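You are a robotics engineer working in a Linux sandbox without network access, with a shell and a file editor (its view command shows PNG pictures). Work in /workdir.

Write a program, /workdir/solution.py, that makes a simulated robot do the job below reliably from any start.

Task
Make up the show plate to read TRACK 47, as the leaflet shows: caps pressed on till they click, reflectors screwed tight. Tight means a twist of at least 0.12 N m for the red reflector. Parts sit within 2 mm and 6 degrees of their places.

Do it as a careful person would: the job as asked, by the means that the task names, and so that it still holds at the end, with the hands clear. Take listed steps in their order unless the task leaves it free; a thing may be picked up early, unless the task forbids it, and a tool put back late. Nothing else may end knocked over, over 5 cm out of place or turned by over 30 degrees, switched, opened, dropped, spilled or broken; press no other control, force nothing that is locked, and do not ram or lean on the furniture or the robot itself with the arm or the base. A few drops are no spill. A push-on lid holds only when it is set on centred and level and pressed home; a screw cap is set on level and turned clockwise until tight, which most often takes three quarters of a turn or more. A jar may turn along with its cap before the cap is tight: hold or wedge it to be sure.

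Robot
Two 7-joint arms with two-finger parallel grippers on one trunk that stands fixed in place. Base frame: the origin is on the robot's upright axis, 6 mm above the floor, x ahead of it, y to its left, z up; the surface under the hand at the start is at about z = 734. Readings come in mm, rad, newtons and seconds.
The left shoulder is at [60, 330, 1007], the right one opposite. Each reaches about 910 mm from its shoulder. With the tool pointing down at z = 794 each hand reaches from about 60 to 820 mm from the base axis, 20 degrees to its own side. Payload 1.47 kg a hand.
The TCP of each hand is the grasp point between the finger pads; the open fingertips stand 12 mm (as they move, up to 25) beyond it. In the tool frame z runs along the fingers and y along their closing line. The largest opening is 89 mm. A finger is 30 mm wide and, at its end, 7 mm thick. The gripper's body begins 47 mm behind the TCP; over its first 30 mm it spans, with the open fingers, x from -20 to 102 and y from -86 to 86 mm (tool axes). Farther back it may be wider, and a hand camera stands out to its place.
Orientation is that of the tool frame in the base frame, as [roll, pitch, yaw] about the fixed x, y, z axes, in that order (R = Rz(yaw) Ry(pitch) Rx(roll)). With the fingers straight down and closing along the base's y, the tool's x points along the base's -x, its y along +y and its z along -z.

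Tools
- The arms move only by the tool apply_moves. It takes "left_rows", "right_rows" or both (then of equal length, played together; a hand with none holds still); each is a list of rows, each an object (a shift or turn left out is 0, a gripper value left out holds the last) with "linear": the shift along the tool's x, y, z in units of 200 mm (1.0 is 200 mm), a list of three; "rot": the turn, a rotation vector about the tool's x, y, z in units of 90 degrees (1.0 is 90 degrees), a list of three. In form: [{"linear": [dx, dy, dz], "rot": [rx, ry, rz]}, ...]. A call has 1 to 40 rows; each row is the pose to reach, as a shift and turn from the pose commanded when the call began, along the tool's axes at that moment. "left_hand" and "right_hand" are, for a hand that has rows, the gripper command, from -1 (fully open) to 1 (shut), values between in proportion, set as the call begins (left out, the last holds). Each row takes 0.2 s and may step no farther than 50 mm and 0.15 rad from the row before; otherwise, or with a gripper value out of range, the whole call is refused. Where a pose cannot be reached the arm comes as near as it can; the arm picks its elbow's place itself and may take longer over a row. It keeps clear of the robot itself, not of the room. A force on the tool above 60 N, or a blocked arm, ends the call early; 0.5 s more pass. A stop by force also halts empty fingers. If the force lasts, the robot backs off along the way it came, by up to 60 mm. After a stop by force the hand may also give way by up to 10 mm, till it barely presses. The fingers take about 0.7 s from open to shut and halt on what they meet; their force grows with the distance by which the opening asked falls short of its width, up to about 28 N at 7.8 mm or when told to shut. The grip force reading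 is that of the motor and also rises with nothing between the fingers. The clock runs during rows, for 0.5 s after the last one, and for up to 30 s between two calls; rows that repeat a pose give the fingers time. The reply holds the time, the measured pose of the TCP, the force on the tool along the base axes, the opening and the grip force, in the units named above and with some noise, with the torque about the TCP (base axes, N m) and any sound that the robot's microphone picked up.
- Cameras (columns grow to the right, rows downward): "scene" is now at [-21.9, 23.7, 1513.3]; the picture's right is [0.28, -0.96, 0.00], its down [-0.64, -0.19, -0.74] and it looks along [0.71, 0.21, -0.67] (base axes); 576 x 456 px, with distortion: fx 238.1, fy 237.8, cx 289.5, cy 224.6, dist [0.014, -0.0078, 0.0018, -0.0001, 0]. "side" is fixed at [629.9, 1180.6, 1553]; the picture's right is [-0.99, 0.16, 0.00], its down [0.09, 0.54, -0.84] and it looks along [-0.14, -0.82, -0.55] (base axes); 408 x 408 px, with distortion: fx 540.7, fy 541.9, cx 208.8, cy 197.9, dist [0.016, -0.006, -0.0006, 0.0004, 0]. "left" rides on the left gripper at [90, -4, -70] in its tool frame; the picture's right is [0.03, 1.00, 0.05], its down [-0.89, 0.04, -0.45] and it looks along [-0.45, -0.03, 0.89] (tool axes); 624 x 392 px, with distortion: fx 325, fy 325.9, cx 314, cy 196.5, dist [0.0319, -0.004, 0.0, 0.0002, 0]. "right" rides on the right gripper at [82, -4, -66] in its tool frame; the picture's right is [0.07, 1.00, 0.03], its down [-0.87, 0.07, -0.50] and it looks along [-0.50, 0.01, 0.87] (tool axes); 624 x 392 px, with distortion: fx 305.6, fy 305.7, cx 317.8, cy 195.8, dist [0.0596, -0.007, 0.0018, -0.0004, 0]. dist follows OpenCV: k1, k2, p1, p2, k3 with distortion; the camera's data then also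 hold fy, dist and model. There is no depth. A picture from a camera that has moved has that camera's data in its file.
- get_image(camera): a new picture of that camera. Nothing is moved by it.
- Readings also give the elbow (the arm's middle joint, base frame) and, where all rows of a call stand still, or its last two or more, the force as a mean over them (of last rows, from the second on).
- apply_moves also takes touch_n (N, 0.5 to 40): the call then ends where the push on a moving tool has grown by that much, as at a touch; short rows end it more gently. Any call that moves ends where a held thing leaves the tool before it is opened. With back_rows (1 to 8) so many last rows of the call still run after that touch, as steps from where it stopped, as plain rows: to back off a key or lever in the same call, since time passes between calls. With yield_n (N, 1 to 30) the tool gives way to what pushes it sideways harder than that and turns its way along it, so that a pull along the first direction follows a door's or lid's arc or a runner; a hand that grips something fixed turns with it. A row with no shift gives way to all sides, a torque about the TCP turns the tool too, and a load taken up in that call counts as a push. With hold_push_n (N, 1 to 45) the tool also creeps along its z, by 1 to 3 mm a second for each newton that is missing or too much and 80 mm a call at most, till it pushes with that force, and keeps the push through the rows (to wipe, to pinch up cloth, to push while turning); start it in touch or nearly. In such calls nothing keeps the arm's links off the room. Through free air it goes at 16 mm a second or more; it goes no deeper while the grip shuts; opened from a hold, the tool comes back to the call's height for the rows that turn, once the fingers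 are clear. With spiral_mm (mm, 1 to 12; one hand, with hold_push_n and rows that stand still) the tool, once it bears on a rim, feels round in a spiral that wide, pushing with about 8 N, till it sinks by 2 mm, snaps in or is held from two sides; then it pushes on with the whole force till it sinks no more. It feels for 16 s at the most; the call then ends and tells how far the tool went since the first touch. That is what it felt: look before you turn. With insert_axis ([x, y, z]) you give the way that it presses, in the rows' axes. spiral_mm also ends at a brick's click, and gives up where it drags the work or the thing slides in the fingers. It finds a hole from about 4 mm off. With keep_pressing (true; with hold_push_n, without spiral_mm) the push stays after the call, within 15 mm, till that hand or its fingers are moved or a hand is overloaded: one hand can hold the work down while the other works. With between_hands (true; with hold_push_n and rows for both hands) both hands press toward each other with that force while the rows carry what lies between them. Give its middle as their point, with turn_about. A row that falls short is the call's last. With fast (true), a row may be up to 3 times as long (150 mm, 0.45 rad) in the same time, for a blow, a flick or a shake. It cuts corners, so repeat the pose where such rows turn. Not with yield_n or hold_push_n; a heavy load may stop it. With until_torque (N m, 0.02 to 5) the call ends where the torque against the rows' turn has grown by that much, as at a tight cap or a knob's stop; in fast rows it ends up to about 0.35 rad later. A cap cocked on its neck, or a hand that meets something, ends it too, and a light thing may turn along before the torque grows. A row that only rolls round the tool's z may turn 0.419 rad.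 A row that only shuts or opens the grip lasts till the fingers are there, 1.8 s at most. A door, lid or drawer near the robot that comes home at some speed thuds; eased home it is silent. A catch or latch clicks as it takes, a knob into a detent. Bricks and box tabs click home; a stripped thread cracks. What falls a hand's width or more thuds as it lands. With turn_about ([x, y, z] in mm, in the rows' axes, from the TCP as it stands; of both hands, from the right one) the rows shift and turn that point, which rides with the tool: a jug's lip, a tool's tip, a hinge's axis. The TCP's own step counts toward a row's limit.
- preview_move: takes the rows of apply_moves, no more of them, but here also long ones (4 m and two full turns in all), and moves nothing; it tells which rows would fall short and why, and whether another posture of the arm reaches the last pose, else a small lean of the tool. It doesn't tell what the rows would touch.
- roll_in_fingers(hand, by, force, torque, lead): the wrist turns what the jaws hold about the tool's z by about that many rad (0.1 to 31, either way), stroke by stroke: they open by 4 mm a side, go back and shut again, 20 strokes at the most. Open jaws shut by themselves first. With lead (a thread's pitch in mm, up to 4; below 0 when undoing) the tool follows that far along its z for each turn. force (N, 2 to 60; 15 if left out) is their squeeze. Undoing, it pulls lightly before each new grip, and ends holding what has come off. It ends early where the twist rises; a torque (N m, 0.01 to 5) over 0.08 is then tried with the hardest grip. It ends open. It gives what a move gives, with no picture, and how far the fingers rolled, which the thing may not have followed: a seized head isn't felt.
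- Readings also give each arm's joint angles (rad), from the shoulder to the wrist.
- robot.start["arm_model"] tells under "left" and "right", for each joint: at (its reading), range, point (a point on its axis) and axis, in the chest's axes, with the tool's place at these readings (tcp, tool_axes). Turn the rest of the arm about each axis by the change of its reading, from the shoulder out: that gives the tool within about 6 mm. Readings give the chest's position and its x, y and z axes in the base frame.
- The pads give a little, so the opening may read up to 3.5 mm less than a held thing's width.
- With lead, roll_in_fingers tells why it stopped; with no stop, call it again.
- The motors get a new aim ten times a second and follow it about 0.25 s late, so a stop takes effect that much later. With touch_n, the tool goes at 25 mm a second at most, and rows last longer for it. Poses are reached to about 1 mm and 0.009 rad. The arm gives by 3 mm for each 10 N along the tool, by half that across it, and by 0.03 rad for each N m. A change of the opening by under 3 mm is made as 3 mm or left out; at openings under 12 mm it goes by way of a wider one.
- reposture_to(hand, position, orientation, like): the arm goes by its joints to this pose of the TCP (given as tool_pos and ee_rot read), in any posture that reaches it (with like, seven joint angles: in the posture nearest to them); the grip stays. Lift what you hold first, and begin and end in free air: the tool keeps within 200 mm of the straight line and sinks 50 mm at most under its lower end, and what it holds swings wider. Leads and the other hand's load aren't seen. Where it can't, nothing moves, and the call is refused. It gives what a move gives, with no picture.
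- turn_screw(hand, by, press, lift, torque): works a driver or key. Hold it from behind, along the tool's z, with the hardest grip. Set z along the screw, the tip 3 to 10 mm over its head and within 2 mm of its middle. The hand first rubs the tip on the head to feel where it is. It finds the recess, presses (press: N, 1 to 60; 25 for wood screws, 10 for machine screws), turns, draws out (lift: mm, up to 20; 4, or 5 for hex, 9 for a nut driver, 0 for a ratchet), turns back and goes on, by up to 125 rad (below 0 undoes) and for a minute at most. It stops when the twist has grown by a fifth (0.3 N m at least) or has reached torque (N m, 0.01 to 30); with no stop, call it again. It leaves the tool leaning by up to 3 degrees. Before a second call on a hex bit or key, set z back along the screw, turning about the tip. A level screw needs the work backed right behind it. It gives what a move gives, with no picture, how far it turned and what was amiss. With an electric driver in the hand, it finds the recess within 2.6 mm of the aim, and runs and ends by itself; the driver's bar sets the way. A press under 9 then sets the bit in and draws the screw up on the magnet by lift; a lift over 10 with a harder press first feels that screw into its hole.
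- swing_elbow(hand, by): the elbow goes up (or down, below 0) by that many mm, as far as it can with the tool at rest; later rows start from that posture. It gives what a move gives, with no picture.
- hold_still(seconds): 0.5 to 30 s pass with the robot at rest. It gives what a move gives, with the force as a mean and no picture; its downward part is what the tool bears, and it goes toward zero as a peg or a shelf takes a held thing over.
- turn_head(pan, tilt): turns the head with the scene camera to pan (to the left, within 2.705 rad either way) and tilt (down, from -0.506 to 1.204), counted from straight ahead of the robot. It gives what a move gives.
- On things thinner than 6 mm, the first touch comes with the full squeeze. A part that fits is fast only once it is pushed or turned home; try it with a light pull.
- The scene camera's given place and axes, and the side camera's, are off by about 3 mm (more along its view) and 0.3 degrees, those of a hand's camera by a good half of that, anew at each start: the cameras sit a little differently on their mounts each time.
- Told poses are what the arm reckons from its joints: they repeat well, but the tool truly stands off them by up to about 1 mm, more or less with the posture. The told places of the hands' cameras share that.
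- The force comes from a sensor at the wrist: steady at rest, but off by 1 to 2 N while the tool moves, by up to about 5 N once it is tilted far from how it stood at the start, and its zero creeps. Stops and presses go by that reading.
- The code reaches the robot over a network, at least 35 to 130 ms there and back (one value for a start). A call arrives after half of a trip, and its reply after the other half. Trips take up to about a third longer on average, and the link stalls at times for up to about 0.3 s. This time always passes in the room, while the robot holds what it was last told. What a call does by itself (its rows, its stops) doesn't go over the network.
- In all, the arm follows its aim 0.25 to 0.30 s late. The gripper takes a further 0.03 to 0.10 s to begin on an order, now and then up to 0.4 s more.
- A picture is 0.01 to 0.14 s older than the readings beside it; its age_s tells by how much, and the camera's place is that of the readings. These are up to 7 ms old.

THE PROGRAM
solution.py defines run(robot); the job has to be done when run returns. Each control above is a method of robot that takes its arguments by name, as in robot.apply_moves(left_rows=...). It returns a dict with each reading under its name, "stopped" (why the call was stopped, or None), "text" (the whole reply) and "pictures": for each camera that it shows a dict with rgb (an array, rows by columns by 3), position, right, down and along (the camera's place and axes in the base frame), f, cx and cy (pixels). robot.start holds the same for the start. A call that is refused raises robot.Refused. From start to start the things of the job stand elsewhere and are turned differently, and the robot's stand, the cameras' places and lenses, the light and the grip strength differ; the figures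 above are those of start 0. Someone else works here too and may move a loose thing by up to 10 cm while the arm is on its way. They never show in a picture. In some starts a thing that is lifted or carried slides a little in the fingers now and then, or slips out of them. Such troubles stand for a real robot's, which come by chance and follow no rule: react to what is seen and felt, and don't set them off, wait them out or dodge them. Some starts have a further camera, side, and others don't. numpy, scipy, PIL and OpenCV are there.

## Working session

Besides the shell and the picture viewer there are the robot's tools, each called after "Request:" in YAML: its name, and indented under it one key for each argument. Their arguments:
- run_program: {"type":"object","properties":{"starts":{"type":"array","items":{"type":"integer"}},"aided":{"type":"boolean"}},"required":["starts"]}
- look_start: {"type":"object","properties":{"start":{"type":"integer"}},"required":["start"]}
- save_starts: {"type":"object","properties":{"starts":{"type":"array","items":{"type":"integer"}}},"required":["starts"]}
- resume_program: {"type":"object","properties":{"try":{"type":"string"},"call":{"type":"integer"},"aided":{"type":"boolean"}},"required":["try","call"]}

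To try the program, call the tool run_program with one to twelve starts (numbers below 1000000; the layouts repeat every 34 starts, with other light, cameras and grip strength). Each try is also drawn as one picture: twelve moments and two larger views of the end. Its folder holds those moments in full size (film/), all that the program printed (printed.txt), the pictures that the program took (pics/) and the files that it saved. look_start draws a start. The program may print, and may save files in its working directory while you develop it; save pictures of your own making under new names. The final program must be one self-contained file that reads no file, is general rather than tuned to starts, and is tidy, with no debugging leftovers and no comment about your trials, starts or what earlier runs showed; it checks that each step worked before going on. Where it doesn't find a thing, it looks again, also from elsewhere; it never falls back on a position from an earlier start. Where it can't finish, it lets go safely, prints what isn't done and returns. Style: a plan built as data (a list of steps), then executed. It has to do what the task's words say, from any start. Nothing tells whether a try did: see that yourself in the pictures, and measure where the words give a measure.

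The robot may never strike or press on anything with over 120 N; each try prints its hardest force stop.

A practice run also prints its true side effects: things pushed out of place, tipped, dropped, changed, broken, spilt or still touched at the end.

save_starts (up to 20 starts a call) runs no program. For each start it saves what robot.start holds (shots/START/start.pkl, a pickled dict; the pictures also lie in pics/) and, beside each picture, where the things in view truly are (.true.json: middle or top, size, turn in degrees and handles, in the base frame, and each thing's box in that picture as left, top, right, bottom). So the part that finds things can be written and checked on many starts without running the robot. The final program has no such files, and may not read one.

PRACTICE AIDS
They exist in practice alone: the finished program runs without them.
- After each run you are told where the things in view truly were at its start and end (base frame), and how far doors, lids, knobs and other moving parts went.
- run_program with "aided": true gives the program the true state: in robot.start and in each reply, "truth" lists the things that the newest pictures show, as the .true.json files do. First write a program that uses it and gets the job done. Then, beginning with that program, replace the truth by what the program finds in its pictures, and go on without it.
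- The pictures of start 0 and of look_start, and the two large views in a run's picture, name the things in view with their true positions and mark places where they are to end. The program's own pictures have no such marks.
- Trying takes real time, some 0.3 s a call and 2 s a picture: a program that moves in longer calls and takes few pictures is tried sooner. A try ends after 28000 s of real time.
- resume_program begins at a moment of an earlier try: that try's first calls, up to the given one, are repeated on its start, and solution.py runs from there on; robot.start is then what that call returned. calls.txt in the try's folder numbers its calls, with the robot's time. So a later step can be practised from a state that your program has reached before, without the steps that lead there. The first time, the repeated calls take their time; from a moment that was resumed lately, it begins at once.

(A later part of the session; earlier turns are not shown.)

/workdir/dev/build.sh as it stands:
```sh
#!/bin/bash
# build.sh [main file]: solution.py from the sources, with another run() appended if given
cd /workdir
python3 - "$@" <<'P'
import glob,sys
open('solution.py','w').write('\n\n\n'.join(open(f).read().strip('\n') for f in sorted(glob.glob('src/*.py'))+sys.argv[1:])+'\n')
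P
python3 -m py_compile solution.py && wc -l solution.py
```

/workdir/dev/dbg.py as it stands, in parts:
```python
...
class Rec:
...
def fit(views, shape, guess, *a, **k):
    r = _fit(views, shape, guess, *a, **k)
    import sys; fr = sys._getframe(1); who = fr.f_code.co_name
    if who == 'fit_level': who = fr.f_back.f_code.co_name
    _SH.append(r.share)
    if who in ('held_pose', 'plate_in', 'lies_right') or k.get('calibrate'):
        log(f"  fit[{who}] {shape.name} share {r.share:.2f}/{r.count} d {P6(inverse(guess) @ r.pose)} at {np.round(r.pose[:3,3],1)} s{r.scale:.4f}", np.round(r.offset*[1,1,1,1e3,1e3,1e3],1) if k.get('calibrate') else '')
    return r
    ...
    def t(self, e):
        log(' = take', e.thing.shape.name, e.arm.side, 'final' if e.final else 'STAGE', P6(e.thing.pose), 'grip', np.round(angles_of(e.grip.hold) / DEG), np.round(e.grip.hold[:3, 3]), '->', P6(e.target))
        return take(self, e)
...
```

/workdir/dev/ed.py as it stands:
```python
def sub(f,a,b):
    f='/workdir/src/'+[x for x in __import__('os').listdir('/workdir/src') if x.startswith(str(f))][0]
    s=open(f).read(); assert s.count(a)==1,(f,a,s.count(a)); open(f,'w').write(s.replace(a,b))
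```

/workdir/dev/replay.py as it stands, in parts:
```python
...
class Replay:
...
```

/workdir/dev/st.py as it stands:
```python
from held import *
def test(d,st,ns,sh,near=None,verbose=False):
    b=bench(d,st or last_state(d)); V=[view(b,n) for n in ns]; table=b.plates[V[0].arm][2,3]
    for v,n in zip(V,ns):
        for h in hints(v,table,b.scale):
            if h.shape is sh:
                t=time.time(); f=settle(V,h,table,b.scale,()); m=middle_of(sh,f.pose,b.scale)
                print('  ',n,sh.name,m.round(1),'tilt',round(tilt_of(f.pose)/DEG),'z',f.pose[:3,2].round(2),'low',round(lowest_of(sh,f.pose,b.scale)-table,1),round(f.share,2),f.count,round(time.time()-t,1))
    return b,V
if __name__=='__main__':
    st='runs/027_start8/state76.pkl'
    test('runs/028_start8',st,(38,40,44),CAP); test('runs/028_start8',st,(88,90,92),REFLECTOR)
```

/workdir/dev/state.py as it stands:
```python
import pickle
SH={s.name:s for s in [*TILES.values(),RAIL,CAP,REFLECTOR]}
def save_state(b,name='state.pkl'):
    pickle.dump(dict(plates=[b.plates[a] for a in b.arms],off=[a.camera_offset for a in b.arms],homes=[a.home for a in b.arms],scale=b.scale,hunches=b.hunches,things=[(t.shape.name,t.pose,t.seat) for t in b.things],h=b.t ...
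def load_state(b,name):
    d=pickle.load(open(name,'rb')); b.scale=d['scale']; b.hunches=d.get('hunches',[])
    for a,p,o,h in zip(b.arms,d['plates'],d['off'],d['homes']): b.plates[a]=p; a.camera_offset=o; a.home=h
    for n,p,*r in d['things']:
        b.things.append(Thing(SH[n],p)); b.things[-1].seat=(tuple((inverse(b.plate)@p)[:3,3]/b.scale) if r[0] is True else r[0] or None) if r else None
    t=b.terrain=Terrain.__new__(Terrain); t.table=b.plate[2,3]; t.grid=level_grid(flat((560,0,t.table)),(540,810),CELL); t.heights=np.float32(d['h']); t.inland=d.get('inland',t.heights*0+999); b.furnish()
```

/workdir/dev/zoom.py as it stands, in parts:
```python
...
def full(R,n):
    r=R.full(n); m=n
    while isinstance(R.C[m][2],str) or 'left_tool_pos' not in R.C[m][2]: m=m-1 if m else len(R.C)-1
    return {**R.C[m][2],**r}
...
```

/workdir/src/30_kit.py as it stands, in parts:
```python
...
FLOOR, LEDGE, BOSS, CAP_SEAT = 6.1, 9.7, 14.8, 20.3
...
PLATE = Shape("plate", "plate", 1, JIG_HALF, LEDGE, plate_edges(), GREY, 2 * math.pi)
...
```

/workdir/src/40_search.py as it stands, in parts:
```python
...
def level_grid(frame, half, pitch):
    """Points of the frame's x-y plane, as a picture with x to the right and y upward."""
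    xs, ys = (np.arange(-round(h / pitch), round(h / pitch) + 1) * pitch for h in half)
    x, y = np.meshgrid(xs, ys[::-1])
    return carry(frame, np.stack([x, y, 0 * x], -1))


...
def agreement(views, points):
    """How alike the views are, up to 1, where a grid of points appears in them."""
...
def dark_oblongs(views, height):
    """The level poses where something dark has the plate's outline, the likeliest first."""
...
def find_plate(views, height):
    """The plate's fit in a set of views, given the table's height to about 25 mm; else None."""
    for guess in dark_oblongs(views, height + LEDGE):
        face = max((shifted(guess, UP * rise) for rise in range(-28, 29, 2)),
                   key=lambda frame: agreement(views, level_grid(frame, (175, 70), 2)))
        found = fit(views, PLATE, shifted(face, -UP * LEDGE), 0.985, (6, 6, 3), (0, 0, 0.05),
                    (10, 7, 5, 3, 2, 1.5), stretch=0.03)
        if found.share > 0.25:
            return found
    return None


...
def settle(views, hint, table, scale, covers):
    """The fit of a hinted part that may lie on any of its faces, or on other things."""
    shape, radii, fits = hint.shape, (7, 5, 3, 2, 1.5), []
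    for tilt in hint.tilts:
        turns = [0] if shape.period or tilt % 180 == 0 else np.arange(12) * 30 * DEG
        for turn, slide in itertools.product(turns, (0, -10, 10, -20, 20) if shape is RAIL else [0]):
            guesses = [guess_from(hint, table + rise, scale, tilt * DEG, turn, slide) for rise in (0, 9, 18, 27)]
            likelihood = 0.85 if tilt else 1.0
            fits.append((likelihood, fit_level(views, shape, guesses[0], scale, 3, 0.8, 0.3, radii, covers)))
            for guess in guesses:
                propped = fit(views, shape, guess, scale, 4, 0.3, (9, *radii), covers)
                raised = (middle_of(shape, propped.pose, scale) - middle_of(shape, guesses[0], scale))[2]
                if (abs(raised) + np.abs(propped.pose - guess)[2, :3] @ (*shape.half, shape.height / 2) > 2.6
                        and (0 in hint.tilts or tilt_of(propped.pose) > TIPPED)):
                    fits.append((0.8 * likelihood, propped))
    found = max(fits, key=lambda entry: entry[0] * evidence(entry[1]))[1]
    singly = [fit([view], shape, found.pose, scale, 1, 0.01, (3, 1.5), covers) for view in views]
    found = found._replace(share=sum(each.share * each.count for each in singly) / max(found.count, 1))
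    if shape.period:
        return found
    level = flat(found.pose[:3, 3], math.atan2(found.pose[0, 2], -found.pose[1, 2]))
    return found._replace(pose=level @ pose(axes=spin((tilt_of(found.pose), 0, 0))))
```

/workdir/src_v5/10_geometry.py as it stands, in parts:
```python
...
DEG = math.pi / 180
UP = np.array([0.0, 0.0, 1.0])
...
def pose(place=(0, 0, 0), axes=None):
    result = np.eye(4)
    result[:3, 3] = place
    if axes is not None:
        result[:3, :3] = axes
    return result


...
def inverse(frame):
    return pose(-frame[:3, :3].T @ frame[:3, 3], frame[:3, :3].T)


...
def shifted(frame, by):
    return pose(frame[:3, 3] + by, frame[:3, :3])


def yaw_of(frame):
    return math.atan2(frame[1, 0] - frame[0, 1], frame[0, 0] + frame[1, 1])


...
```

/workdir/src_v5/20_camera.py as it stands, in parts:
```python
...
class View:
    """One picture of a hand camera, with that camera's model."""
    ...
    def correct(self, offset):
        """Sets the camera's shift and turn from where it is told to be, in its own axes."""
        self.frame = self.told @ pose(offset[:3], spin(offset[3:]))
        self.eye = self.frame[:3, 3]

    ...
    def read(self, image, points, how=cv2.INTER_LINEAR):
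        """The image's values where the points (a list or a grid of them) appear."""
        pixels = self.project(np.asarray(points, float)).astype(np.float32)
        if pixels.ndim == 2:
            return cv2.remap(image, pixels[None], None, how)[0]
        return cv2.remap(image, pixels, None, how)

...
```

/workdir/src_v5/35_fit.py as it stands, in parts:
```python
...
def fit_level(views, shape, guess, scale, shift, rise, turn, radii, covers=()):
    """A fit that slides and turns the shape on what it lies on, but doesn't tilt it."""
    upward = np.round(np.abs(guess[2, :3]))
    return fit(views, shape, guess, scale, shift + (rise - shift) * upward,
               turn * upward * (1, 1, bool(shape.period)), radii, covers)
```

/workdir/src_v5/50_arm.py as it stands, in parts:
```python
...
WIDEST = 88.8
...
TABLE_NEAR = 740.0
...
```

Request:
run_program:
  starts: [403413,463255,185943,163356,294923,73600,370750,336762,911677,672950,654040]
  aided: false

```text
start 403413: the program ran to its end; ended at 1132 s after 610 calls; force stops 0; side effects: none; picture: runs/051_start403413/film.png
truly, at the start (base frame, mm): letter t tile middle [633.0, 237.0, 742.0], turned -117.0 degrees; letter r tile middle [443.0, -53.0, 742.0], turned 119.0 degrees; letter a tile middle [408.0, 347.0, 742.0], turned -45.0 degrees; letter c tile middle [791.0, 250.0, 742.0], turned 137.0 degrees; letter k tile middle [436.0, 244.0, 742.0], turned 106.0 degrees; figure four tile middle [555.0, 353.0, 742.0], turned -108.0 degrees; figure seven tile middle [736.0, 318.0, 742.0], turned 44.0 degrees; clamp rail middle [670.0, -35.0, 742.0], turned -77.0 degrees; clamp rail middle [730.0, 23.0, 742.0], turned -81.0 degrees; black push cap middle [442.0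, -143.0, 743.0], turned 93.0 degrees; black push cap middle [736.0, -134.0, 743.0], turned 67.0 degrees; black push cap middle [709.0, -48.0, 743.0], turned 123.0 degrees; black push cap middle [582.0, -363.0, 743.0], turned 162.0 degrees; red reflector middle [609.0, -258.0, 746.0], turned -35.0 degrees; red reflector middle [525.0, -268.0, 746.0], turned 12.0 degrees; purple bolt pot middle [455.0, 417.0, 767.0], turned -91.0 degrees
truly, at the end (base frame, mm): letter t tile middle [571.0, 62.0, 749.0], turned -87.0 degrees; letter r tile middle [572.0, 33.0, 749.0], turned -88.0 degrees; letter a tile middle [573.0, 4.0, 749.0], turned -87.0 degrees; letter c tile middle [575.0, -24.0, 749.0], turned -88.0 degrees; letter k tile middle [576.0, -54.0, 749.0], turned -87.0 degrees; figure four tile middle [577.0, -92.0, 749.0], turned -87.0 degrees; figure seven tile middle [579.0, -121.0, 749.0], turned -88.0 degrees; clamp rail middle [607.0, -28.0, 752.0], turned -88.0 degrees; clamp rail middle [543.0, -31.0, 752.0], turned -88.0 degrees; black push cap middle [603.0, 52.0, 764.0], turned 95.0 degrees; black push cap middle [547.0, -111.0, 764.0], turned 25.0 degrees; black push cap middle [610.0, -108.0, 764.0], turned 126.0 degrees; black push cap middle [539.0, 49.0, 764.0], turned -151.0 degrees; red reflector middle [569.0, 93.0, 761.0], turned 69.0 degrees; red reflector middle [580.0, -152.0, 761.0], turned -154.0 degrees; figure one tile middle [529.0, 283.0, 742.0], turned -39.0 degrees
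Once more, since the tile R has moved.
Done: the plate reads TRACK 47.

start 463255: the program ran to its end; ended at 1221 s after 646 calls; force stops 0; side effects: none; picture: runs/051_start463255/film.png
truly, at the start (base frame, mm): letter t tile middle [489.0, 203.0, 737.0], turned -98.0 degrees; letter r tile middle [471.0, -6.0, 737.0], turned -170.0 degrees; letter a tile middle [752.0, 208.0, 737.0], turned -32.0 degrees; letter c tile middle [672.0, 381.0, 737.0], turned 14.0 degrees; letter k tile middle [605.0, 266.0, 737.0], turned -23.0 degrees; figure four tile middle [671.0, 256.0, 737.0], turned 89.0 degrees; figure seven tile middle [489.0, 333.0, 737.0], turned -7.0 degrees; clamp rail middle [679.0, 34.0, 737.0], turned -100.0 degrees; clamp rail middle [754.0, -13.0, 737.0], turned -90.0 degrees; black push cap middle [666.0, -235.0, 738.0], turned -93.0 degrees; black push cap middle [509.0, -81.0, 738.0], turned 108.0 degrees; black push cap middle [505.0, -264.0, 738.0], turned -17.0 degrees; black push cap middle [761.0, -307.0, 738.0], turned 163.0 degrees; red reflector middle [537.0, -319.0, 740.0], turned 54.0 degrees; red reflector middle [513.0, -354.0, 740.0], turned -141.0 degrees; show plate back middle [588.0, -2.0, 747.0], turned -88.0 degrees
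truly, at the end (base frame, mm): letter t tile middle [585.0, 86.0, 744.0], turned -88.0 degrees; letter r tile middle [586.0, 58.0, 744.0], turned -88.0 degrees; letter a tile middle [587.0, 31.0, 744.0], turned -88.0 degrees; letter c tile middle [588.0, 3.0, 744.0], turned -88.0 degrees; letter k tile middle [589.0, -25.0, 744.0], turned -88.0 degrees; figure four tile middle [590.0, -62.0, 744.0], turned -88.0 degrees; figure seven tile middle [591.0, -89.0, 744.0], turned -88.0 degrees; clamp rail middle [619.0, -1.0, 747.0], turned -88.0 degrees; clamp rail middle [558.0, -3.0, 747.0], turned -88.0 degrees; black push cap middle [555.0, 73.0, 758.0], turned 30.0 degrees; black push cap middle [616.0, 76.0, 758.0], turned -149.0 degrees; red reflector middle [584.0, 115.0, 755.0], turned -12.0 degrees; red reflector middle [592.0, -118.0, 755.0], turned -73.0 degrees; figure one tile middle [543.0, 260.0, 737.0], turned -92.0 degrees; letter p tile middle [596.0, 326.0, 737.0], turned -65.0 degrees; blue bolt pot middle [599.0, 477.0, 763.0], turned 127.0 degrees
Once more, since the tile R has moved.
Once more, since the tile 4 has slid in the fingers.
Once more, since the part slipped from the left hand.
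Done: the plate reads TRACK 47.

start 185943: the program ran to its end; ended at 1242 s after 663 calls; force stops 0; side effects: none; picture: runs/051_start185943/film.png
truly, at the start (base frame, mm): letter t tile middle [664.0, 251.0, 736.0], turned -28.0 degrees; letter r tile middle [490.0, -51.0, 736.0], turned -96.0 degrees; letter a tile middle [840.0, 289.0, 736.0], turned -4.0 degrees; letter c tile middle [490.0, 145.0, 736.0], turned -147.0 degrees; letter k tile middle [494.0, 303.0, 736.0], turned 146.0 degrees; figure four tile middle [663.0, 368.0, 736.0], turned -103.0 degrees; figure seven tile middle [737.0, 264.0, 736.0], turned 140.0 degrees; clamp rail middle [716.0, -3.0, 736.0], turned -71.0 degrees; clamp rail middle [774.0, -42.0, 736.0], turned -76.0 degrees; black push cap middle [709.0, -165.0, 736.0], turned 13.0 degrees; black push cap middle [699.0, -320.0, 736.0], turned -23.0 degrees; black push cap middle [483.0, -1.0, 736.0], turned -14.0 degrees; black push cap middle [640.0, -223.0, 736.0], turned -67.0 degrees; red reflector middle [437.0, -161.0, 739.0], turned 81.0 degrees; red reflector middle [456.0, -255.0, 739.0], turned -59.0 degrees; show plate back middle [606.0, -3.0, 746.0], turned -87.0 degrees
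truly, at the end (base frame, mm): letter t tile middle [602.0, 82.0, 742.0], turned -87.0 degrees; letter r tile middle [603.0, 55.0, 742.0], turned -87.0 degrees; letter a tile middle [605.0, 28.0, 742.0], turned -86.0 degrees; letter c tile middle [606.0, 1.0, 742.0], turned -87.0 degrees; letter k tile middle [608.0, -26.0, 742.0], turned -87.0 degrees; figure four tile middle [610.0, -63.0, 742.0], turned -87.0 degrees; figure seven tile middle [611.0, -90.0, 742.0], turned -87.0 degrees; clamp rail middle [637.0, -2.0, 745.0], turned -87.0 degrees; clamp rail middle [576.0, -5.0, 745.0], turned -87.0 degrees; black push cap middle [641.0, -77.0, 757.0], turned 17.0 degrees; black push cap middle [572.0, 69.0, 757.0], turned 24.0 degrees; black push cap middle [632.0, 73.0, 757.0], turned -11.0 degrees; black push cap middle [581.0, -80.0, 757.0], turned -150.0 degrees; red reflector middle [600.0, 111.0, 753.0], turned -139.0 degrees; red reflector middle [613.0, -119.0, 753.0], turned 170.0 degrees; letter p tile middle [587.0, 324.0, 736.0], turned -114.0 degrees
Once more, since the cap has slid in the fingers.
Done: the plate reads TRACK 47.

start 163356: the program ran to its end; ended at 1091 s after 565 calls; force stops 0; side effects: none; picture: runs/051_start163356/film.png
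truly, at the start (base frame, mm): letter t tile middle [381.0, -68.0, 739.0], turned -17.0 degrees; letter r tile middle [426.0, -141.0, 739.0], turned 36.0 degrees; letter a tile middle [624.0, 197.0, 739.0], turned 31.0 degrees; letter c tile middle [335.0, 45.0, 739.0], turned -118.0 degrees; letter k tile middle [461.0, 263.0, 739.0], turned 162.0 degrees; figure four tile middle [716.0, 199.0, 739.0], turned -72.0 degrees; figure seven tile middle [742.0, 269.0, 739.0], turned 101.0 degrees; clamp rail middle [662.0, -37.0, 740.0], turned -84.0 degrees; clamp rail middle [735.0, -96.0, 740.0], turned -85.0 degrees; black push cap middle [515.0, -92.0, 740.0], turned -104.0 degrees; black push cap middle [622.0, -279.0, 740.0], turned 76.0 degrees; black push cap middle [553.0, -335.0, 740.0], turned -7.0 degrees; black push cap middle [474.0, -259.0, 740.0], turned 144.0 degrees; red reflector middle [484.0, -17.0, 743.0], turned -90.0 degrees; red reflector middle [597.0, -312.0, 743.0], turned 128.0 degrees; figure one tile middle [498.0, 192.0, 739.0], turned -39.0 degrees
truly, at the end (base frame, mm): letter t tile middle [575.0, 58.0, 746.0], turned -87.0 degrees; letter r tile middle [576.0, 29.0, 746.0], turned -88.0 degrees; letter a tile middle [577.0, 0.0, 746.0], turned -88.0 degrees; letter c tile middle [579.0, -28.0, 746.0], turned -88.0 degrees; letter k tile middle [580.0, -57.0, 746.0], turned -88.0 degrees; figure four tile middle [582.0, -95.0, 746.0], turned -87.0 degrees; figure seven tile middle [583.0, -124.0, 746.0], turned -87.0 degrees; clamp rail middle [548.0, -34.0, 749.0], turned -87.0 degrees; clamp rail middle [610.0, -32.0, 749.0], turned -88.0 degrees; black push cap middle [551.0, -113.0, 761.0], turned -56.0 degrees; black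 push cap middle [614.0, -111.0, 761.0], turned 33.0 degrees; black push cap middle [544.0, 44.0, 761.0], turned 40.0 degrees; black push cap middle [607.0, 47.0, 761.0], turned 146.0 degrees; red reflector middle [573.0, 88.0, 758.0], turned -23.0 degrees; red reflector middle [584.0, -155.0, 758.0], turned -165.0 degrees; purple bolt pot middle [512.0, 388.0, 761.0], turned -75.0 degrees
Done: the plate reads TRACK 47.

start 294923: the program ran to its end; ended at 1113 s after 615 calls; force stops 0; side effects: none; picture: runs/051_start294923/film.png
truly, at the start (base frame, mm): letter t tile middle [742.0, 379.0, 744.0], turned -40.0 degrees; letter r tile middle [615.0, 472.0, 744.0], turned -91.0 degrees; letter a tile middle [399.0, 428.0, 744.0], turned -177.0 degrees; letter c tile middle [690.0, 444.0, 744.0], turned -65.0 degrees; letter k tile middle [815.0, 394.0, 744.0], turned 15.0 degrees; figure four tile middle [700.0, 188.0, 744.0], turned 35.0 degrees; figure seven tile middle [450.0, 57.0, 744.0], turned 180.0 degrees; clamp rail middle [749.0, -34.0, 744.0], turned 101.0 degrees; clamp rail middle [389.0, 260.0, 744.0], turned 100.0 degrees; black push cap middle [554.0, -207.0, 745.0], turned -136.0 degrees; black push cap middle [685.0, -178.0, 745.0], turned -80.0 degrees; black push cap middle [695.0, 61.0, 745.0], turned -132.0 degrees; black push cap middle [585.0, -217.0, 745.0], turned -95.0 degrees; red reflector middle [468.0, 0.0, 748.0], turned 83.0 degrees; red reflector middle [409.0, -83.0, 748.0], turned 124.0 degrees; figure one tile middle [524.0, 321.0, 744.0], turned -139.0 degrees
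truly, at the end (base frame, mm): letter t tile middle [601.0, 154.0, 751.0], turned -84.0 degrees; letter r tile middle [604.0, 126.0, 751.0], turned -84.0 degrees; letter a tile middle [608.0, 98.0, 751.0], turned -84.0 degrees; letter c tile middle [611.0, 69.0, 751.0], turned -84.0 degrees; letter k tile middle [614.0, 41.0, 751.0], turned -84.0 degrees; figure four tile middle [618.0, 2.0, 751.0], turned -84.0 degrees; figure seven tile middle [621.0, -26.0, 751.0], turned -84.0 degrees; clamp rail middle [580.0, 61.0, 754.0], turned 96.0 degrees; clamp rail middle [643.0, 67.0, 754.0], turned 96.0 degrees; black push cap middle [589.0, -18.0, 766.0], turned -130.0 degrees; black push cap middle [571.0, 139.0, 766.0], turned 15.0 degrees; black push cap middle [634.0, 146.0, 766.0], turned -126.0 degrees; black push cap middle [651.0, -11.0, 766.0], turned -43.0 degrees; red reflector middle [625.0, -57.0, 763.0], turned 64.0 degrees; red reflector middle [598.0, 185.0, 763.0], turned 150.0 degrees; figure one tile middle [524.0, 321.0, 744.0], turned -139.0 degrees
Done: the plate reads TRACK 47.

start 73600: the program ran to its end; ended at 1252 s after 671 calls; force stops 0; side effects: none; picture: runs/051_start73600/film.png
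truly, at the start (base frame, mm): letter t tile middle [851.0, 68.0, 736.0], turned 50.0 degrees; letter r tile middle [710.0, 27.0, 736.0], turned 137.0 degrees; letter a tile middle [498.0, 293.0, 736.0], turned -22.0 degrees; letter c tile middle [650.0, 70.0, 736.0], turned -57.0 degrees; letter k tile middle [760.0, 127.0, 736.0], turned 87.0 degrees; figure four tile middle [479.0, 185.0, 736.0], turned 122.0 degrees; figure seven tile middle [619.0, 309.0, 736.0], turned 79.0 degrees; clamp rail middle [653.0, -107.0, 736.0], turned -85.0 degrees; clamp rail middle [711.0, -144.0, 736.0], turned 95.0 degrees; black push cap middle [436.0, -256.0, 737.0], turned -93.0 degrees; black push cap middle [521.0, -351.0, 737.0], turned 102.0 degrees; black push cap middle [414.0, -207.0, 737.0], turned -75.0 degrees; black push cap middle [567.0, -316.0, 737.0], turned -95.0 degrees; red reflector middle [485.0, -289.0, 739.0], turned 179.0 degrees; red reflector middle [441.0, -141.0, 739.0], turned -13.0 degrees; show plate back middle [570.0, -109.0, 746.0], turned -92.0 degrees
truly, at the end (base frame, mm): letter t tile middle [574.0, -19.0, 743.0], turned -92.0 degrees; letter r tile middle [573.0, -48.0, 743.0], turned -92.0 degrees; letter a tile middle [572.0, -76.0, 743.0], turned -93.0 degrees; letter c tile middle [571.0, -104.0, 743.0], turned -93.0 degrees; letter k tile middle [570.0, -131.0, 743.0], turned -92.0 degrees; figure four tile middle [568.0, -170.0, 743.0], turned -92.0 degrees; figure seven tile middle [567.0, -197.0, 743.0], turned -92.0 degrees; clamp rail middle [539.0, -107.0, 746.0], turned -92.0 degrees; clamp rail middle [602.0, -110.0, 746.0], turned 88.0 degrees; black push cap middle [536.0, -185.0, 758.0], turned -95.0 degrees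; black push cap middle [598.0, -187.0, 758.0], turned -77.0 degrees; red reflector middle [566.0, -228.0, 754.0], turned 99.0 degrees; red reflector middle [576.0, 11.0, 754.0], turned -98.0 degrees; purple bolt pot middle [552.0, 359.0, 761.0], turned -119.0 degrees; gold bolt pot middle [507.0, 436.0, 761.0], turned 9.0 degrees; blue bolt pot middle [619.0, 375.0, 761.0], turned 130.0 degrees
Once more, since the part slipped from the left hand.
Done: the plate reads TRACK 47.

start 370750: the program ran to its end; ended at 110 s after 80 calls; force stops 0; side effects: none; picture: runs/051_start370750/film.png
truly, at the start (base frame, mm): letter t tile middle [394.0, 158.0, 748.0], turned -94.0 degrees; letter r tile middle [462.0, -46.0, 748.0], turned -145.0 degrees; letter a tile middle [589.0, 341.0, 748.0], turned -57.0 degrees; letter c tile middle [380.0, 48.0, 748.0], turned -155.0 degrees; letter k tile middle [708.0, 389.0, 748.0], turned -149.0 degrees; figure four tile middle [631.0, 236.0, 748.0], turned -39.0 degrees; figure seven tile middle [493.0, 201.0, 748.0], turned -95.0 degrees; clamp rail middle [693.0, 69.0, 748.0], turned -82.0 degrees; clamp rail middle [730.0, 150.0, 748.0], turned -80.0 degrees; black push cap middle [467.0, -193.0, 748.0], turned 157.0 degrees; black push cap middle [445.0, 57.0, 748.0], turned 111.0 degrees; black push cap middle [578.0, -354.0, 748.0], turned -32.0 degrees; black push cap middle [544.0, -214.0, 748.0], turned 83.0 degrees; red reflector middle [504.0, -125.0, 751.0], turned -158.0 degrees; red reflector middle [778.0, -240.0, 751.0], turned 44.0 degrees; figure one tile middle [557.0, 278.0, 748.0], turned -112.0 degrees
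truly, at the end (base frame, mm): letter t tile middle [394.0, 158.0, 748.0], turned -94.0 degrees; letter r tile middle [462.0, -46.0, 748.0], turned -145.0 degrees; letter a tile middle [589.0, 341.0, 748.0], turned -57.0 degrees; letter c tile middle [380.0, 48.0, 748.0], turned -155.0 degrees; letter k tile middle [708.0, 389.0, 748.0], turned -149.0 degrees; figure four tile middle [631.0, 236.0, 748.0], turned -39.0 degrees; figure seven tile middle [493.0, 201.0, 748.0], turned -95.0 degrees; clamp rail middle [693.0, 69.0, 748.0], turned -82.0 degrees; clamp rail middle [730.0, 150.0, 748.0], turned -80.0 degrees; black push cap middle [445.0, 57.0, 748.0], turned 111.0 degrees; black push cap middle [578.0, -354.0, 748.0], turned -32.0 degrees; red reflector middle [504.0, -125.0, 751.0], turned -158.0 degrees; red reflector middle [778.0, -240.0, 751.0], turned 44.0 degrees; figure one tile middle [557.0, 278.0, 748.0], turned -112.0 degrees; purple bolt pot middle [507.0, 446.0, 771.0], turned -127.0 degrees; blue bolt pot middle [621.0, 428.0, 771.0], turned 88.0 degrees
Stopped, since the back plate is nowhere to be seen. Not done: find the plate and the parts; lay tile T in its pocket; lay tile R in its pocket; lay tile A in its pocket; lay tile C in its pocket; lay tile K in its pocket; lay tile 4 in its pocket; lay tile 7 in its pocket; check the tiles; lay the top clamp rail over its pins; lay the bottom clamp rail over its pins; check the rails; press the top left cap on; press the bottom left cap on; press the top right cap on; press the bottom right cap on; screw the left reflector tight; screw the right reflector tight.

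start 336762: the program ran to its end; ended at 1255 s after 668 calls; force stops 0; side effects: none; picture: runs/051_start336762/film.png
truly, at the start (base frame, mm): letter t tile middle [503.0, 291.0, 748.0], turned -89.0 degrees; letter r tile middle [716.0, 28.0, 748.0], turned -91.0 degrees; letter a tile middle [628.0, 191.0, 748.0], turned -141.0 degrees; letter c tile middle [472.0, -42.0, 748.0], turned -57.0 degrees; letter k tile middle [459.0, 17.0, 748.0], turned -107.0 degrees; figure four tile middle [711.0, 235.0, 748.0], turned -139.0 degrees; figure seven tile middle [701.0, 90.0, 748.0], turned -76.0 degrees; clamp rail middle [827.0, -403.0, 748.0], turned -32.0 degrees; clamp rail middle [777.0, 73.0, 748.0], turned -73.0 degrees; black push cap middle [772.0, -92.0, 749.0], turned -19.0 degrees; black push cap middle [723.0, -103.0, 749.0], turned 171.0 degrees; black push cap middle [698.0, -51.0, 749.0], turned 29.0 degrees; black push cap middle [683.0, -264.0, 749.0], turned -127.0 degrees; red reflector middle [573.0, -289.0, 751.0], turned -146.0 degrees; red reflector middle [496.0, -331.0, 751.0], turned 61.0 degrees; figure one tile middle [508.0, 197.0, 748.0], turned -40.0 degrees
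truly, at the end (base frame, mm): letter t tile middle [615.0, 22.0, 755.0], turned -84.0 degrees; letter r tile middle [618.0, -6.0, 755.0], turned -84.0 degrees; letter a tile middle [621.0, -35.0, 755.0], turned -84.0 degrees; letter c tile middle [624.0, -64.0, 755.0], turned -84.0 degrees; letter k tile middle [627.0, -93.0, 755.0], turned -84.0 degrees; figure four tile middle [630.0, -132.0, 755.0], turned -84.0 degrees; figure seven tile middle [633.0, -160.0, 755.0], turned -84.0 degrees; clamp rail middle [592.0, -72.0, 758.0], turned -84.0 degrees; clamp rail middle [656.0, -66.0, 758.0], turned -84.0 degrees; black push cap middle [601.0, -152.0, 770.0], turned -103.0 degrees; black push cap middle [648.0, 14.0, 770.0], turned 177.0 degrees; black push cap middle [664.0, -145.0, 770.0], turned 35.0 degrees; red reflector middle [637.0, -191.0, 766.0], turned -165.0 degrees; red reflector middle [611.0, 53.0, 766.0], turned 87.0 degrees; purple bolt pot middle [530.0, 352.0, 772.0], turned -83.0 degrees; blue bolt pot middle [571.0, 417.0, 772.0], turned 132.0 degrees
Done: the plate reads TRACK 47.

start 911677: the program ran to its end; ended at 1270 s after 651 calls; force stops 0; side effects: none; picture: runs/051_start911677/film.png
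truly, at the start (base frame, mm): letter t tile middle [427.0, 360.0, 736.0], turned 143.0 degrees; letter r tile middle [406.0, 266.0, 736.0], turned 77.0 degrees; letter a tile middle [424.0, 105.0, 736.0], turned -141.0 degrees; letter c tile middle [708.0, 352.0, 736.0], turned -28.0 degrees; letter k tile middle [586.0, 399.0, 736.0], turned 4.0 degrees; figure four tile middle [682.0, 185.0, 736.0], turned -79.0 degrees; figure seven tile middle [738.0, 250.0, 736.0], turned 150.0 degrees; clamp rail middle [665.0, 30.0, 736.0], turned -83.0 degrees; clamp rail middle [763.0, 5.0, 736.0], turned 92.0 degrees; black push cap middle [553.0, -280.0, 737.0], turned -169.0 degrees; black push cap middle [815.0, -238.0, 737.0], turned -152.0 degrees; black push cap middle [698.0, -105.0, 737.0], turned 129.0 degrees; black push cap middle [462.0, -211.0, 737.0], turned 52.0 degrees; red reflector middle [683.0, -345.0, 739.0], turned 37.0 degrees; red reflector middle [580.0, -225.0, 739.0], turned 152.0 degrees; figure one tile middle [506.0, 255.0, 736.0], turned -84.0 degrees
truly, at the end (base frame, mm): letter t tile middle [584.0, 100.0, 742.0], turned -90.0 degrees; letter r tile middle [585.0, 72.0, 742.0], turned -90.0 degrees; letter a tile middle [585.0, 43.0, 742.0], turned -90.0 degrees; letter c tile middle [585.0, 15.0, 742.0], turned -90.0 degrees; letter k tile middle [585.0, -14.0, 742.0], turned -90.0 degrees; figure four tile middle [585.0, -52.0, 742.0], turned -90.0 degrees; figure seven tile middle [585.0, -80.0, 742.0], turned -90.0 degrees; clamp rail middle [616.0, 9.0, 746.0], turned -90.0 degrees; clamp rail middle [553.0, 10.0, 746.0], turned 90.0 degrees; black push cap middle [616.0, 88.0, 758.0], turned -124.0 degrees; black push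 cap middle [553.0, -68.0, 758.0], turned 118.0 degrees; black push cap middle [553.0, 88.0, 758.0], turned 39.0 degrees; red reflector middle [585.0, -110.0, 754.0], turned 57.0 degrees; red reflector middle [585.0, 130.0, 754.0], turned 37.0 degrees; figure one tile middle [506.0, 255.0, 736.0], turned -84.0 degrees; letter p tile middle [578.0, 296.0, 736.0], turned -113.0 degrees
Done: the plate reads TRACK 47.

start 672950: the program ran to its end; ended at 1403 s after 746 calls; force stops 0; side effects: none; picture: runs/051_start672950/film.png
truly, at the start (base frame, mm): letter t tile middle [410.0, 99.0, 743.0], turned -125.0 degrees; letter r tile middle [734.0, -3.0, 743.0], turned 158.0 degrees; letter a tile middle [570.0, 235.0, 743.0], turned -173.0 degrees; letter c tile middle [747.0, 118.0, 743.0], turned -75.0 degrees; letter k tile middle [700.0, 299.0, 743.0], turned 134.0 degrees; figure four tile middle [861.0, 141.0, 743.0], turned 40.0 degrees; figure seven tile middle [581.0, 309.0, 743.0], turned 13.0 degrees; clamp rail middle [679.0, -142.0, 743.0], turned -100.0 degrees; clamp rail middle [713.0, -203.0, 743.0], turned -104.0 degrees; black push cap middle [665.0, -408.0, 744.0], turned -101.0 degrees; black push cap middle [398.0, -306.0, 744.0], turned -45.0 degrees; black push cap middle [550.0, -463.0, 744.0], turned -83.0 degrees; black push cap middle [553.0, -380.0, 744.0], turned 157.0 degrees; red reflector middle [476.0, -251.0, 747.0], turned -93.0 degrees; red reflector middle [746.0, -72.0, 747.0], turned -157.0 degrees; figure one tile middle [595.0, 134.0, 743.0], turned -60.0 degrees
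truly, at the end (base frame, mm): letter t tile middle [603.0, -6.0, 750.0], turned -96.0 degrees; letter r tile middle [600.0, -35.0, 750.0], turned -96.0 degrees; letter a tile middle [597.0, -64.0, 750.0], turned -96.0 degrees; letter c tile middle [594.0, -93.0, 750.0], turned -96.0 degrees; letter k tile middle [591.0, -122.0, 750.0], turned -96.0 degrees; figure four tile middle [587.0, -160.0, 750.0], turned -96.0 degrees; figure seven tile middle [584.0, -189.0, 750.0], turned -96.0 degrees; clamp rail middle [625.0, -101.0, 753.0], turned -96.0 degrees; clamp rail middle [562.0, -94.0, 753.0], turned -96.0 degrees; black push cap middle [634.0, -22.0, 765.0], turned -62.0 degrees; black push cap middle [553.0, -174.0, 765.0], turned -52.0 degrees; black push cap middle [617.0, -181.0, 765.0], turned -45.0 degrees; black push cap middle [571.0, -15.0, 765.0], turned -164.0 degrees; red reflector middle [607.0, 24.0, 762.0], turned 75.0 degrees; red reflector middle [580.0, -220.0, 762.0], turned -124.0 degrees; purple bolt pot middle [577.0, 382.0, 765.0], turned -140.0 degrees
Once more, since the part slipped from the right hand.
Done: the plate reads TRACK 47.

start 654040: the program ran to its end; ended at 1135 s after 622 calls; force stops 0; side effects: none; picture: runs/051_start654040/film.png
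truly, at the start (base frame, mm): letter t tile middle [681.0, 135.0, 748.0], turned -40.0 degrees; letter r tile middle [433.0, -81.0, 748.0], turned -153.0 degrees; letter a tile middle [499.0, 257.0, 748.0], turned -102.0 degrees; letter c tile middle [609.0, 309.0, 748.0], turned 88.0 degrees; letter k tile middle [728.0, 97.0, 748.0], turned -95.0 degrees; figure four tile middle [506.0, 119.0, 748.0], turned -16.0 degrees; figure seven tile middle [791.0, 174.0, 748.0], turned -104.0 degrees; clamp rail middle [683.0, -138.0, 748.0], turned -92.0 degrees; clamp rail middle [745.0, -127.0, 748.0], turned -96.0 degrees; black push cap middle [707.0, -338.0, 749.0], turned -83.0 degrees; black push cap middle [737.0, -269.0, 749.0], turned 50.0 degrees; black push cap middle [511.0, -104.0, 749.0], turned 4.0 degrees; black push cap middle [471.0, -184.0, 749.0], turned 27.0 degrees; red reflector middle [545.0, 39.0, 751.0], turned 165.0 degrees; red reflector middle [483.0, -347.0, 751.0], turned -78.0 degrees; figure one tile middle [582.0, 136.0, 748.0], turned -77.0 degrees
truly, at the end (base frame, mm): letter t tile middle [614.0, -18.0, 755.0], turned -96.0 degrees; letter r tile middle [611.0, -45.0, 755.0], turned -96.0 degrees; letter a tile middle [608.0, -73.0, 755.0], turned -96.0 degrees; letter c tile middle [605.0, -101.0, 755.0], turned -96.0 degrees; letter k tile middle [602.0, -128.0, 755.0], turned -96.0 degrees; figure four tile middle [598.0, -165.0, 755.0], turned -96.0 degrees; figure seven tile middle [595.0, -193.0, 755.0], turned -96.0 degrees; clamp rail middle [635.0, -108.0, 758.0], turned -96.0 degrees; clamp rail middle [574.0, -102.0, 758.0], turned -96.0 degrees; black push cap middle [582.0, -26.0, 770.0], turned -45.0 degrees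; black push cap middle [566.0, -178.0, 770.0], turned 44.0 degrees; black push cap middle [643.0, -32.0, 770.0], turned -2.0 degrees; black push cap middle [627.0, -185.0, 770.0], turned 21.0 degrees; red reflector middle [592.0, -223.0, 766.0], turned -68.0 degrees; red reflector middle [617.0, 12.0, 766.0], turned 94.0 degrees; purple bolt pot middle [614.0, 381.0, 772.0], turned -123.0 degrees
Done: the plate reads TRACK 47.
```

```bash
cd /workdir; dev/C 051 | cut -c5-; cat > dev/t25.py <<'P'
from st import *
def survey_views(d,count=16):
    R=Replay(d); V=[]; mounts={}
    for n,c in enumerate(R.C):
        if n and c[0]=='get_image':
            r=full(R,n); side=c[1]['camera']
            tool=pose(r[side+'_tool_pos'],Rotation.from_euler('xyz',r[side+'_ee_rot']).as_matrix())
            m=mounts.setdefault(side,inverse(tool)@View(r['pictures'][side],np.eye(4),WIDEST,np.zeros(6)).told)
            v=View(r['pictures'][side],m,r[side+'_grip_width'],np.zeros(6)); v.raw=r['pictures'][side]['rgb']; v.side=side; V.append(v)
            if len(V)==count: break
    return V
if __name__=='__main__':
    V=survey_views('runs/051_start370750')
    for guess in dark_oblongs(V,TABLE_NEAR+LEDGE):
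        A=[agreement(V,level_grid(shifted(guess,UP*r),(175,70),2)) for r in range(-28,29,2)]
        face=shifted(guess,UP*(-28+2*np.argmax(A)))
        f=fit(V,PLATE,shifted(face,-UP*LEDGE),0.985,(6,6,3),(0,0,0.05),(10,7,5,3,2,1.5),stretch=0.03)
        print(face[:3,3].round(),round(yaw_of(face)/DEG),'agree',round(max(A),2),'->',f.pose[:3,3].round(1),round(yaw_of(f.pose)/DEG,1),round(f.scale,3),round(f.share,2),f.count)
    ims=[cv2.resize(V[i].raw[...,::-1],(400,251)) for i in (1,2,3,9,10,11)]
    cv2.imwrite('dev/m1.png',np.vstack([np.hstack(ims[:3]),np.hstack(ims[3:])]))
P
python3 dev/t25.py; python3 -c "
import json;print([ (t['name'],t.get('centre'),t.get('yaw'),t.get('size')) for t in json.load(open('shots/14/pics/000_scene.true.json')) if 'plate' in t['name']])" 2>&1 | tail -1 | cut -c1-300
```

```text
start163356 twists 0.32 0.31 4 heard: snap leant 0 err 0
start185943 twists 0.35 0.38 4 heard: snap leant 0 err 0
start294923 twists 0.36 0.55 4 heard: snap leant 0 err 0
start336762 twists 0.32 0.3 4 heard: snap leant 0 err 0
start370750 twists leant 0 err 0
start403413 twists 0.45 0.69 4 heard: snap leant 0 err 0
start463255 twists 0.5 0.47 4 heard: snap leant 0 err 0
start654040 twists 0.31 0.35 4 heard: snap leant 0 err 0
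start672950 twists 0.31 0.31 4 heard: snap leant 0 err 0
start73600 twists 0.32 0.33 4 heard: snap leant 0 err 0
start911677 twists 0.37 0.39 4 heard: snap leant 0 err 0
[611.  -8. 748.] -87 agree 0.13 -> [610.5  -6.9 740.7] -87.4 0.944 0.2 2626
[ 194. -284.  736.] -72 agree -0.01 -> [ 189.6 -287.1  728.5] -76.4 1.009 0.05 637
[191. 298. 778.] -105 agree -0.15 -> [192.4 295.  766.8] -103.7 0.979 0.03 524
[ 203. -359.  730.] -75 agree 0.05 -> [ 200.8 -362.6  721.1] -75.4 0.996 0.04 590
[902. -86. 778.] -96 agree 0.06 -> [899.2 -85.2 769.4] -97.2 0.974 0.11 1282
TypeError: string indices must be integers, not 'str'
```

View /workdir/dev/m1.png

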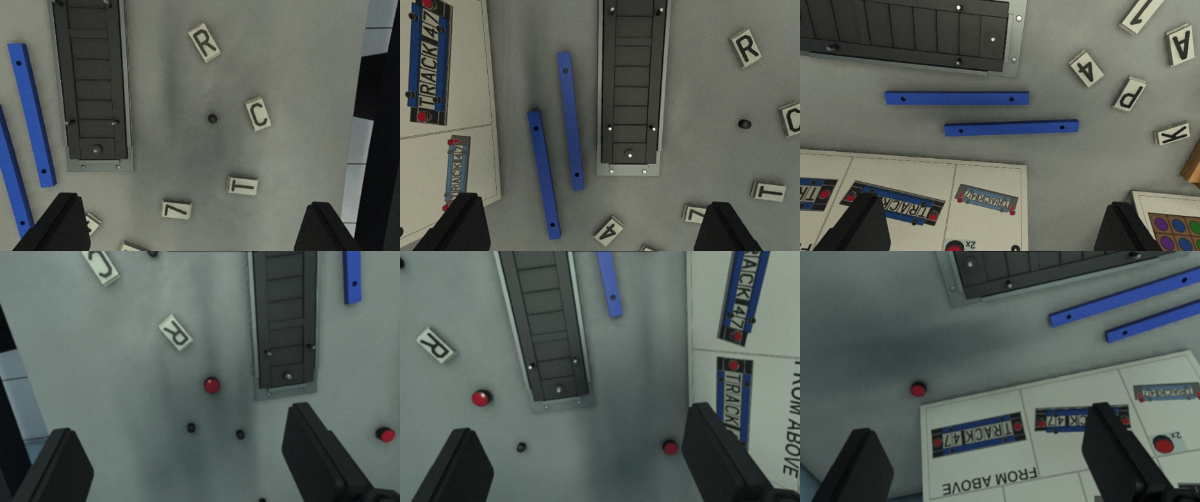

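```bash
cd /workdir && cat > dev/t26.py <<'P'
from t25 import *
import glob,sys
for d in sorted(sum([glob.glob(f'runs/{r}*') for r in sys.argv[1:]],[])):
    V=survey_views(d); out=[]
    for k,guess in enumerate(dark_oblongs(V,TABLE_NEAR+LEDGE)):
        face=max((shifted(guess,UP*r) for r in range(-28,29,2)),key=lambda f:agreement(V,level_grid(f,(175,70),2)))
        f=fit(V,PLATE,shifted(face,-UP*LEDGE),0.985,(6,6,3),(0,0,0.05),(10,7,5,3,2,1.5),stretch=0.03)
        singly=[fit([v],PLATE,f.pose,f.scale,3,(0,0,0.01),(5,3,2,1.5)) for v in V]
        s=sum(e.share*e.count for e in singly)/max(f.count,1)
        out.append((f.share,s))
        if k==0 and '370750' in d:
            for side in ('left','right'):
                W=[v for v in V if v.side==side]
                g=fit(W,PLATE,f.pose,f.scale,(5,5,3),(0,0,0.02),(9,7,5,3,2,1.5),stretch=0.02,calibrate=True)
                print('  ',side,g.pose[:3,3].round(1),round(g.scale,3),round(g.share,2),(g.offset*[1,1,1,1e3,1e3,1e3]).round(1))
                for v in W: v.correct(np.zeros(6))
    out=np.array(out); print(d[5:],out[0].round(2),'false',out[1:].max(0).round(2),flush=True)
P
python3 dev/t26.py 051_start370750; grep -h "s0\.\|s1\." runs/036_start14/log.txt | head -4 | tr -s ' ' | cut -c1-170; (python3 dev/t26.py 049 048 > /tmp/a.txt & python3 dev/t26.py 050 051 > /tmp/b.txt; wait); cat /tmp/a.txt /tmp/b.txt | grep false | tr -d '[]' | awk '{print $2,$3,$5,$6}' | python3 -c "
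import sys,numpy as np; a=np.loadtxt(sys.stdin); print(len(a)); print(np.sort(a,0)[[0,1,2,3,len(a)//2,-2,-1]])"
```

```text
   left [612.8  -7.4 742.3] 0.96 0.69 [ 2.4  3.3 10.7 -1.7  0.6 -2.1]
   right [612.3  -6.3 742.5] 0.961 0.67 [ 1.2  0.9  2.5 -3.5  0.7 -0.4]
051_start370750 [0.2  0.48] false [0.11 0.13]
 fit[<genexpr>] plate share 0.75/3616 d [-3.43 0.07 0. ] [0. 0. 1.2] at [611.9 -6.1 743.4] s0.9607 [ 0.5 -0.7 -2.1 1.7 3.9 -2. ]
 fit[<genexpr>] plate share 0.63/3622 d [ 3.53 -0.07 0. ] [-0. -0. 1.2] at [611.9 -6. 743.4] s0.9609 [ 0.3 -0.6 -2.1 2.1 4.4 -1.8]
 fit[<genexpr>] plate share 0.73/3299 d [-1.92 0.5 0. ] [-0. 0. 1.] at [612.3 -7.6 743.2] s0.9598 [ 1.6 3.4 1.8 -2.2 -2. 1.4]
 fit[<genexpr>] plate share 0.62/3276 d [ 1.9 -0.51 0. ] [ 0. -0. 1.] at [612.4 -7.6 743.2] s0.9602 [ 1.4 3.3 1.7 -2.9 -1.5 1.6]
42
[[0.2  0.48 0.06 0.07]
 [0.28 0.63 0.06 0.07]
 [0.29 0.64 0.07 0.07]
 [0.31 0.67 0.08 0.08]
 [0.42 0.74 0.12 0.14]
 [0.59 0.8  0.21 0.24]
 [0.61 0.81 0.22 0.25]]
```

```bash
cd /workdir/dev && python3 - <<'P'
from ed import sub
sub(35,'''               turn * upward * (1, 1, bool(shape.period)), radii, covers)''','''               turn * upward * (1, 1, bool(shape.period)), radii, covers)


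def judged_singly(views, shape, found, shift, radii, covers=()):
    """The fit with the share that it gets if each view may shift it a little."""
    singly = [fit([view], shape, found.pose, found.scale, shift, 0.01, radii, covers) for view in views]
    return found._replace(share=sum(each.share * each.count for each in singly) / max(found.count, 1))''')
sub(40,'''    singly = [fit([view], shape, found.pose, scale, 1, 0.01, (3, 1.5), covers) for view in views]
    found = found._replace(share=sum(each.share * each.count for each in singly) / max(found.count, 1))
''','''    found = judged_singly(views, shape, found, 1, (3, 1.5), covers)
''')
sub(40,'''        if found.share > 0.25:
            return found
''','''        if judged_singly(views, PLATE, found, 5, (9, 7, 5, 3, 2, 1.5)).share > 0.38:
            return found
''')
s=open('t26.py').read()
s=s.replace("singly=[fit([v],PLATE,f.pose,f.scale,3,(0,0,0.01),(5,3,2,1.5)) for v in V]\n        s=sum(e.share*e.count for e in singly)/max(f.count,1)","s=judged_singly(V,PLATE,f,5,(9,7,5,3,2,1.5)).share")
open('t26.py','w').write(s)
P
cd .. && dev/build.sh dev/state.py dev/dbg.py; (python3 dev/t26.py 049 048 > /tmp/a.txt & python3 dev/t26.py 050 051 > /tmp/b.txt; wait); cat /tmp/a.txt /tmp/b.txt | grep false | tr -d '[]' | awk '{print $2,$3,$5,$6}' | python3 -c "
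import sys,numpy as np; a=np.loadtxt(sys.stdin); print(len(a)); print(np.sort(a,0)[[0,1,2,3,len(a)//2,-2,-1]])"; cat runs/0{34,36,38,46,48,49,50,51}_*/log.txt | grep "genexpr" | sed 's/.*share \([0-9.]*\).*\[\(.*\)\]$/\1 \2/' | python3 -c "
import sys,numpy as np; a=np.loadtxt(sys.stdin).reshape(-1,2,7); a=np.array([p[p[:,0].argmax()].tolist()+[abs(p[0,0]-p[1,0])] for p in a]); print(len(a),a.std(0).round(2),a.min(0).round(2),a.max(0).round(2),sep='\n')"
```

```text
1877 solution.py
42
[[0.2  0.61 0.06 0.07]
 [0.28 0.67 0.06 0.07]
 [0.29 0.68 0.07 0.08]
 [0.31 0.69 0.08 0.08]
 [0.42 0.75 0.12 0.14]
 [0.59 0.8  0.21 0.27]
 [0.61 0.8  0.22 0.27]]
146
[0.04 1.31 1.53 2.21 2.07 1.97 2.3  0.02]
[ 0.6  -3.7  -2.8  -5.1  -7.   -5.   -6.5   0.04]
[0.81 4.   4.4  6.1  5.1  4.8  5.7  0.13]
```

```bash
cd /workdir/dev && python3 -c "
from ed import sub
sub(40,'.share > 0.38:','.share > 0.42:')" && cd .. && dev/build.sh dev/state.py dev/dbg.py && rm -rf src_v5 && cp -r src src_v5
```

```text
1877 solution.py
```

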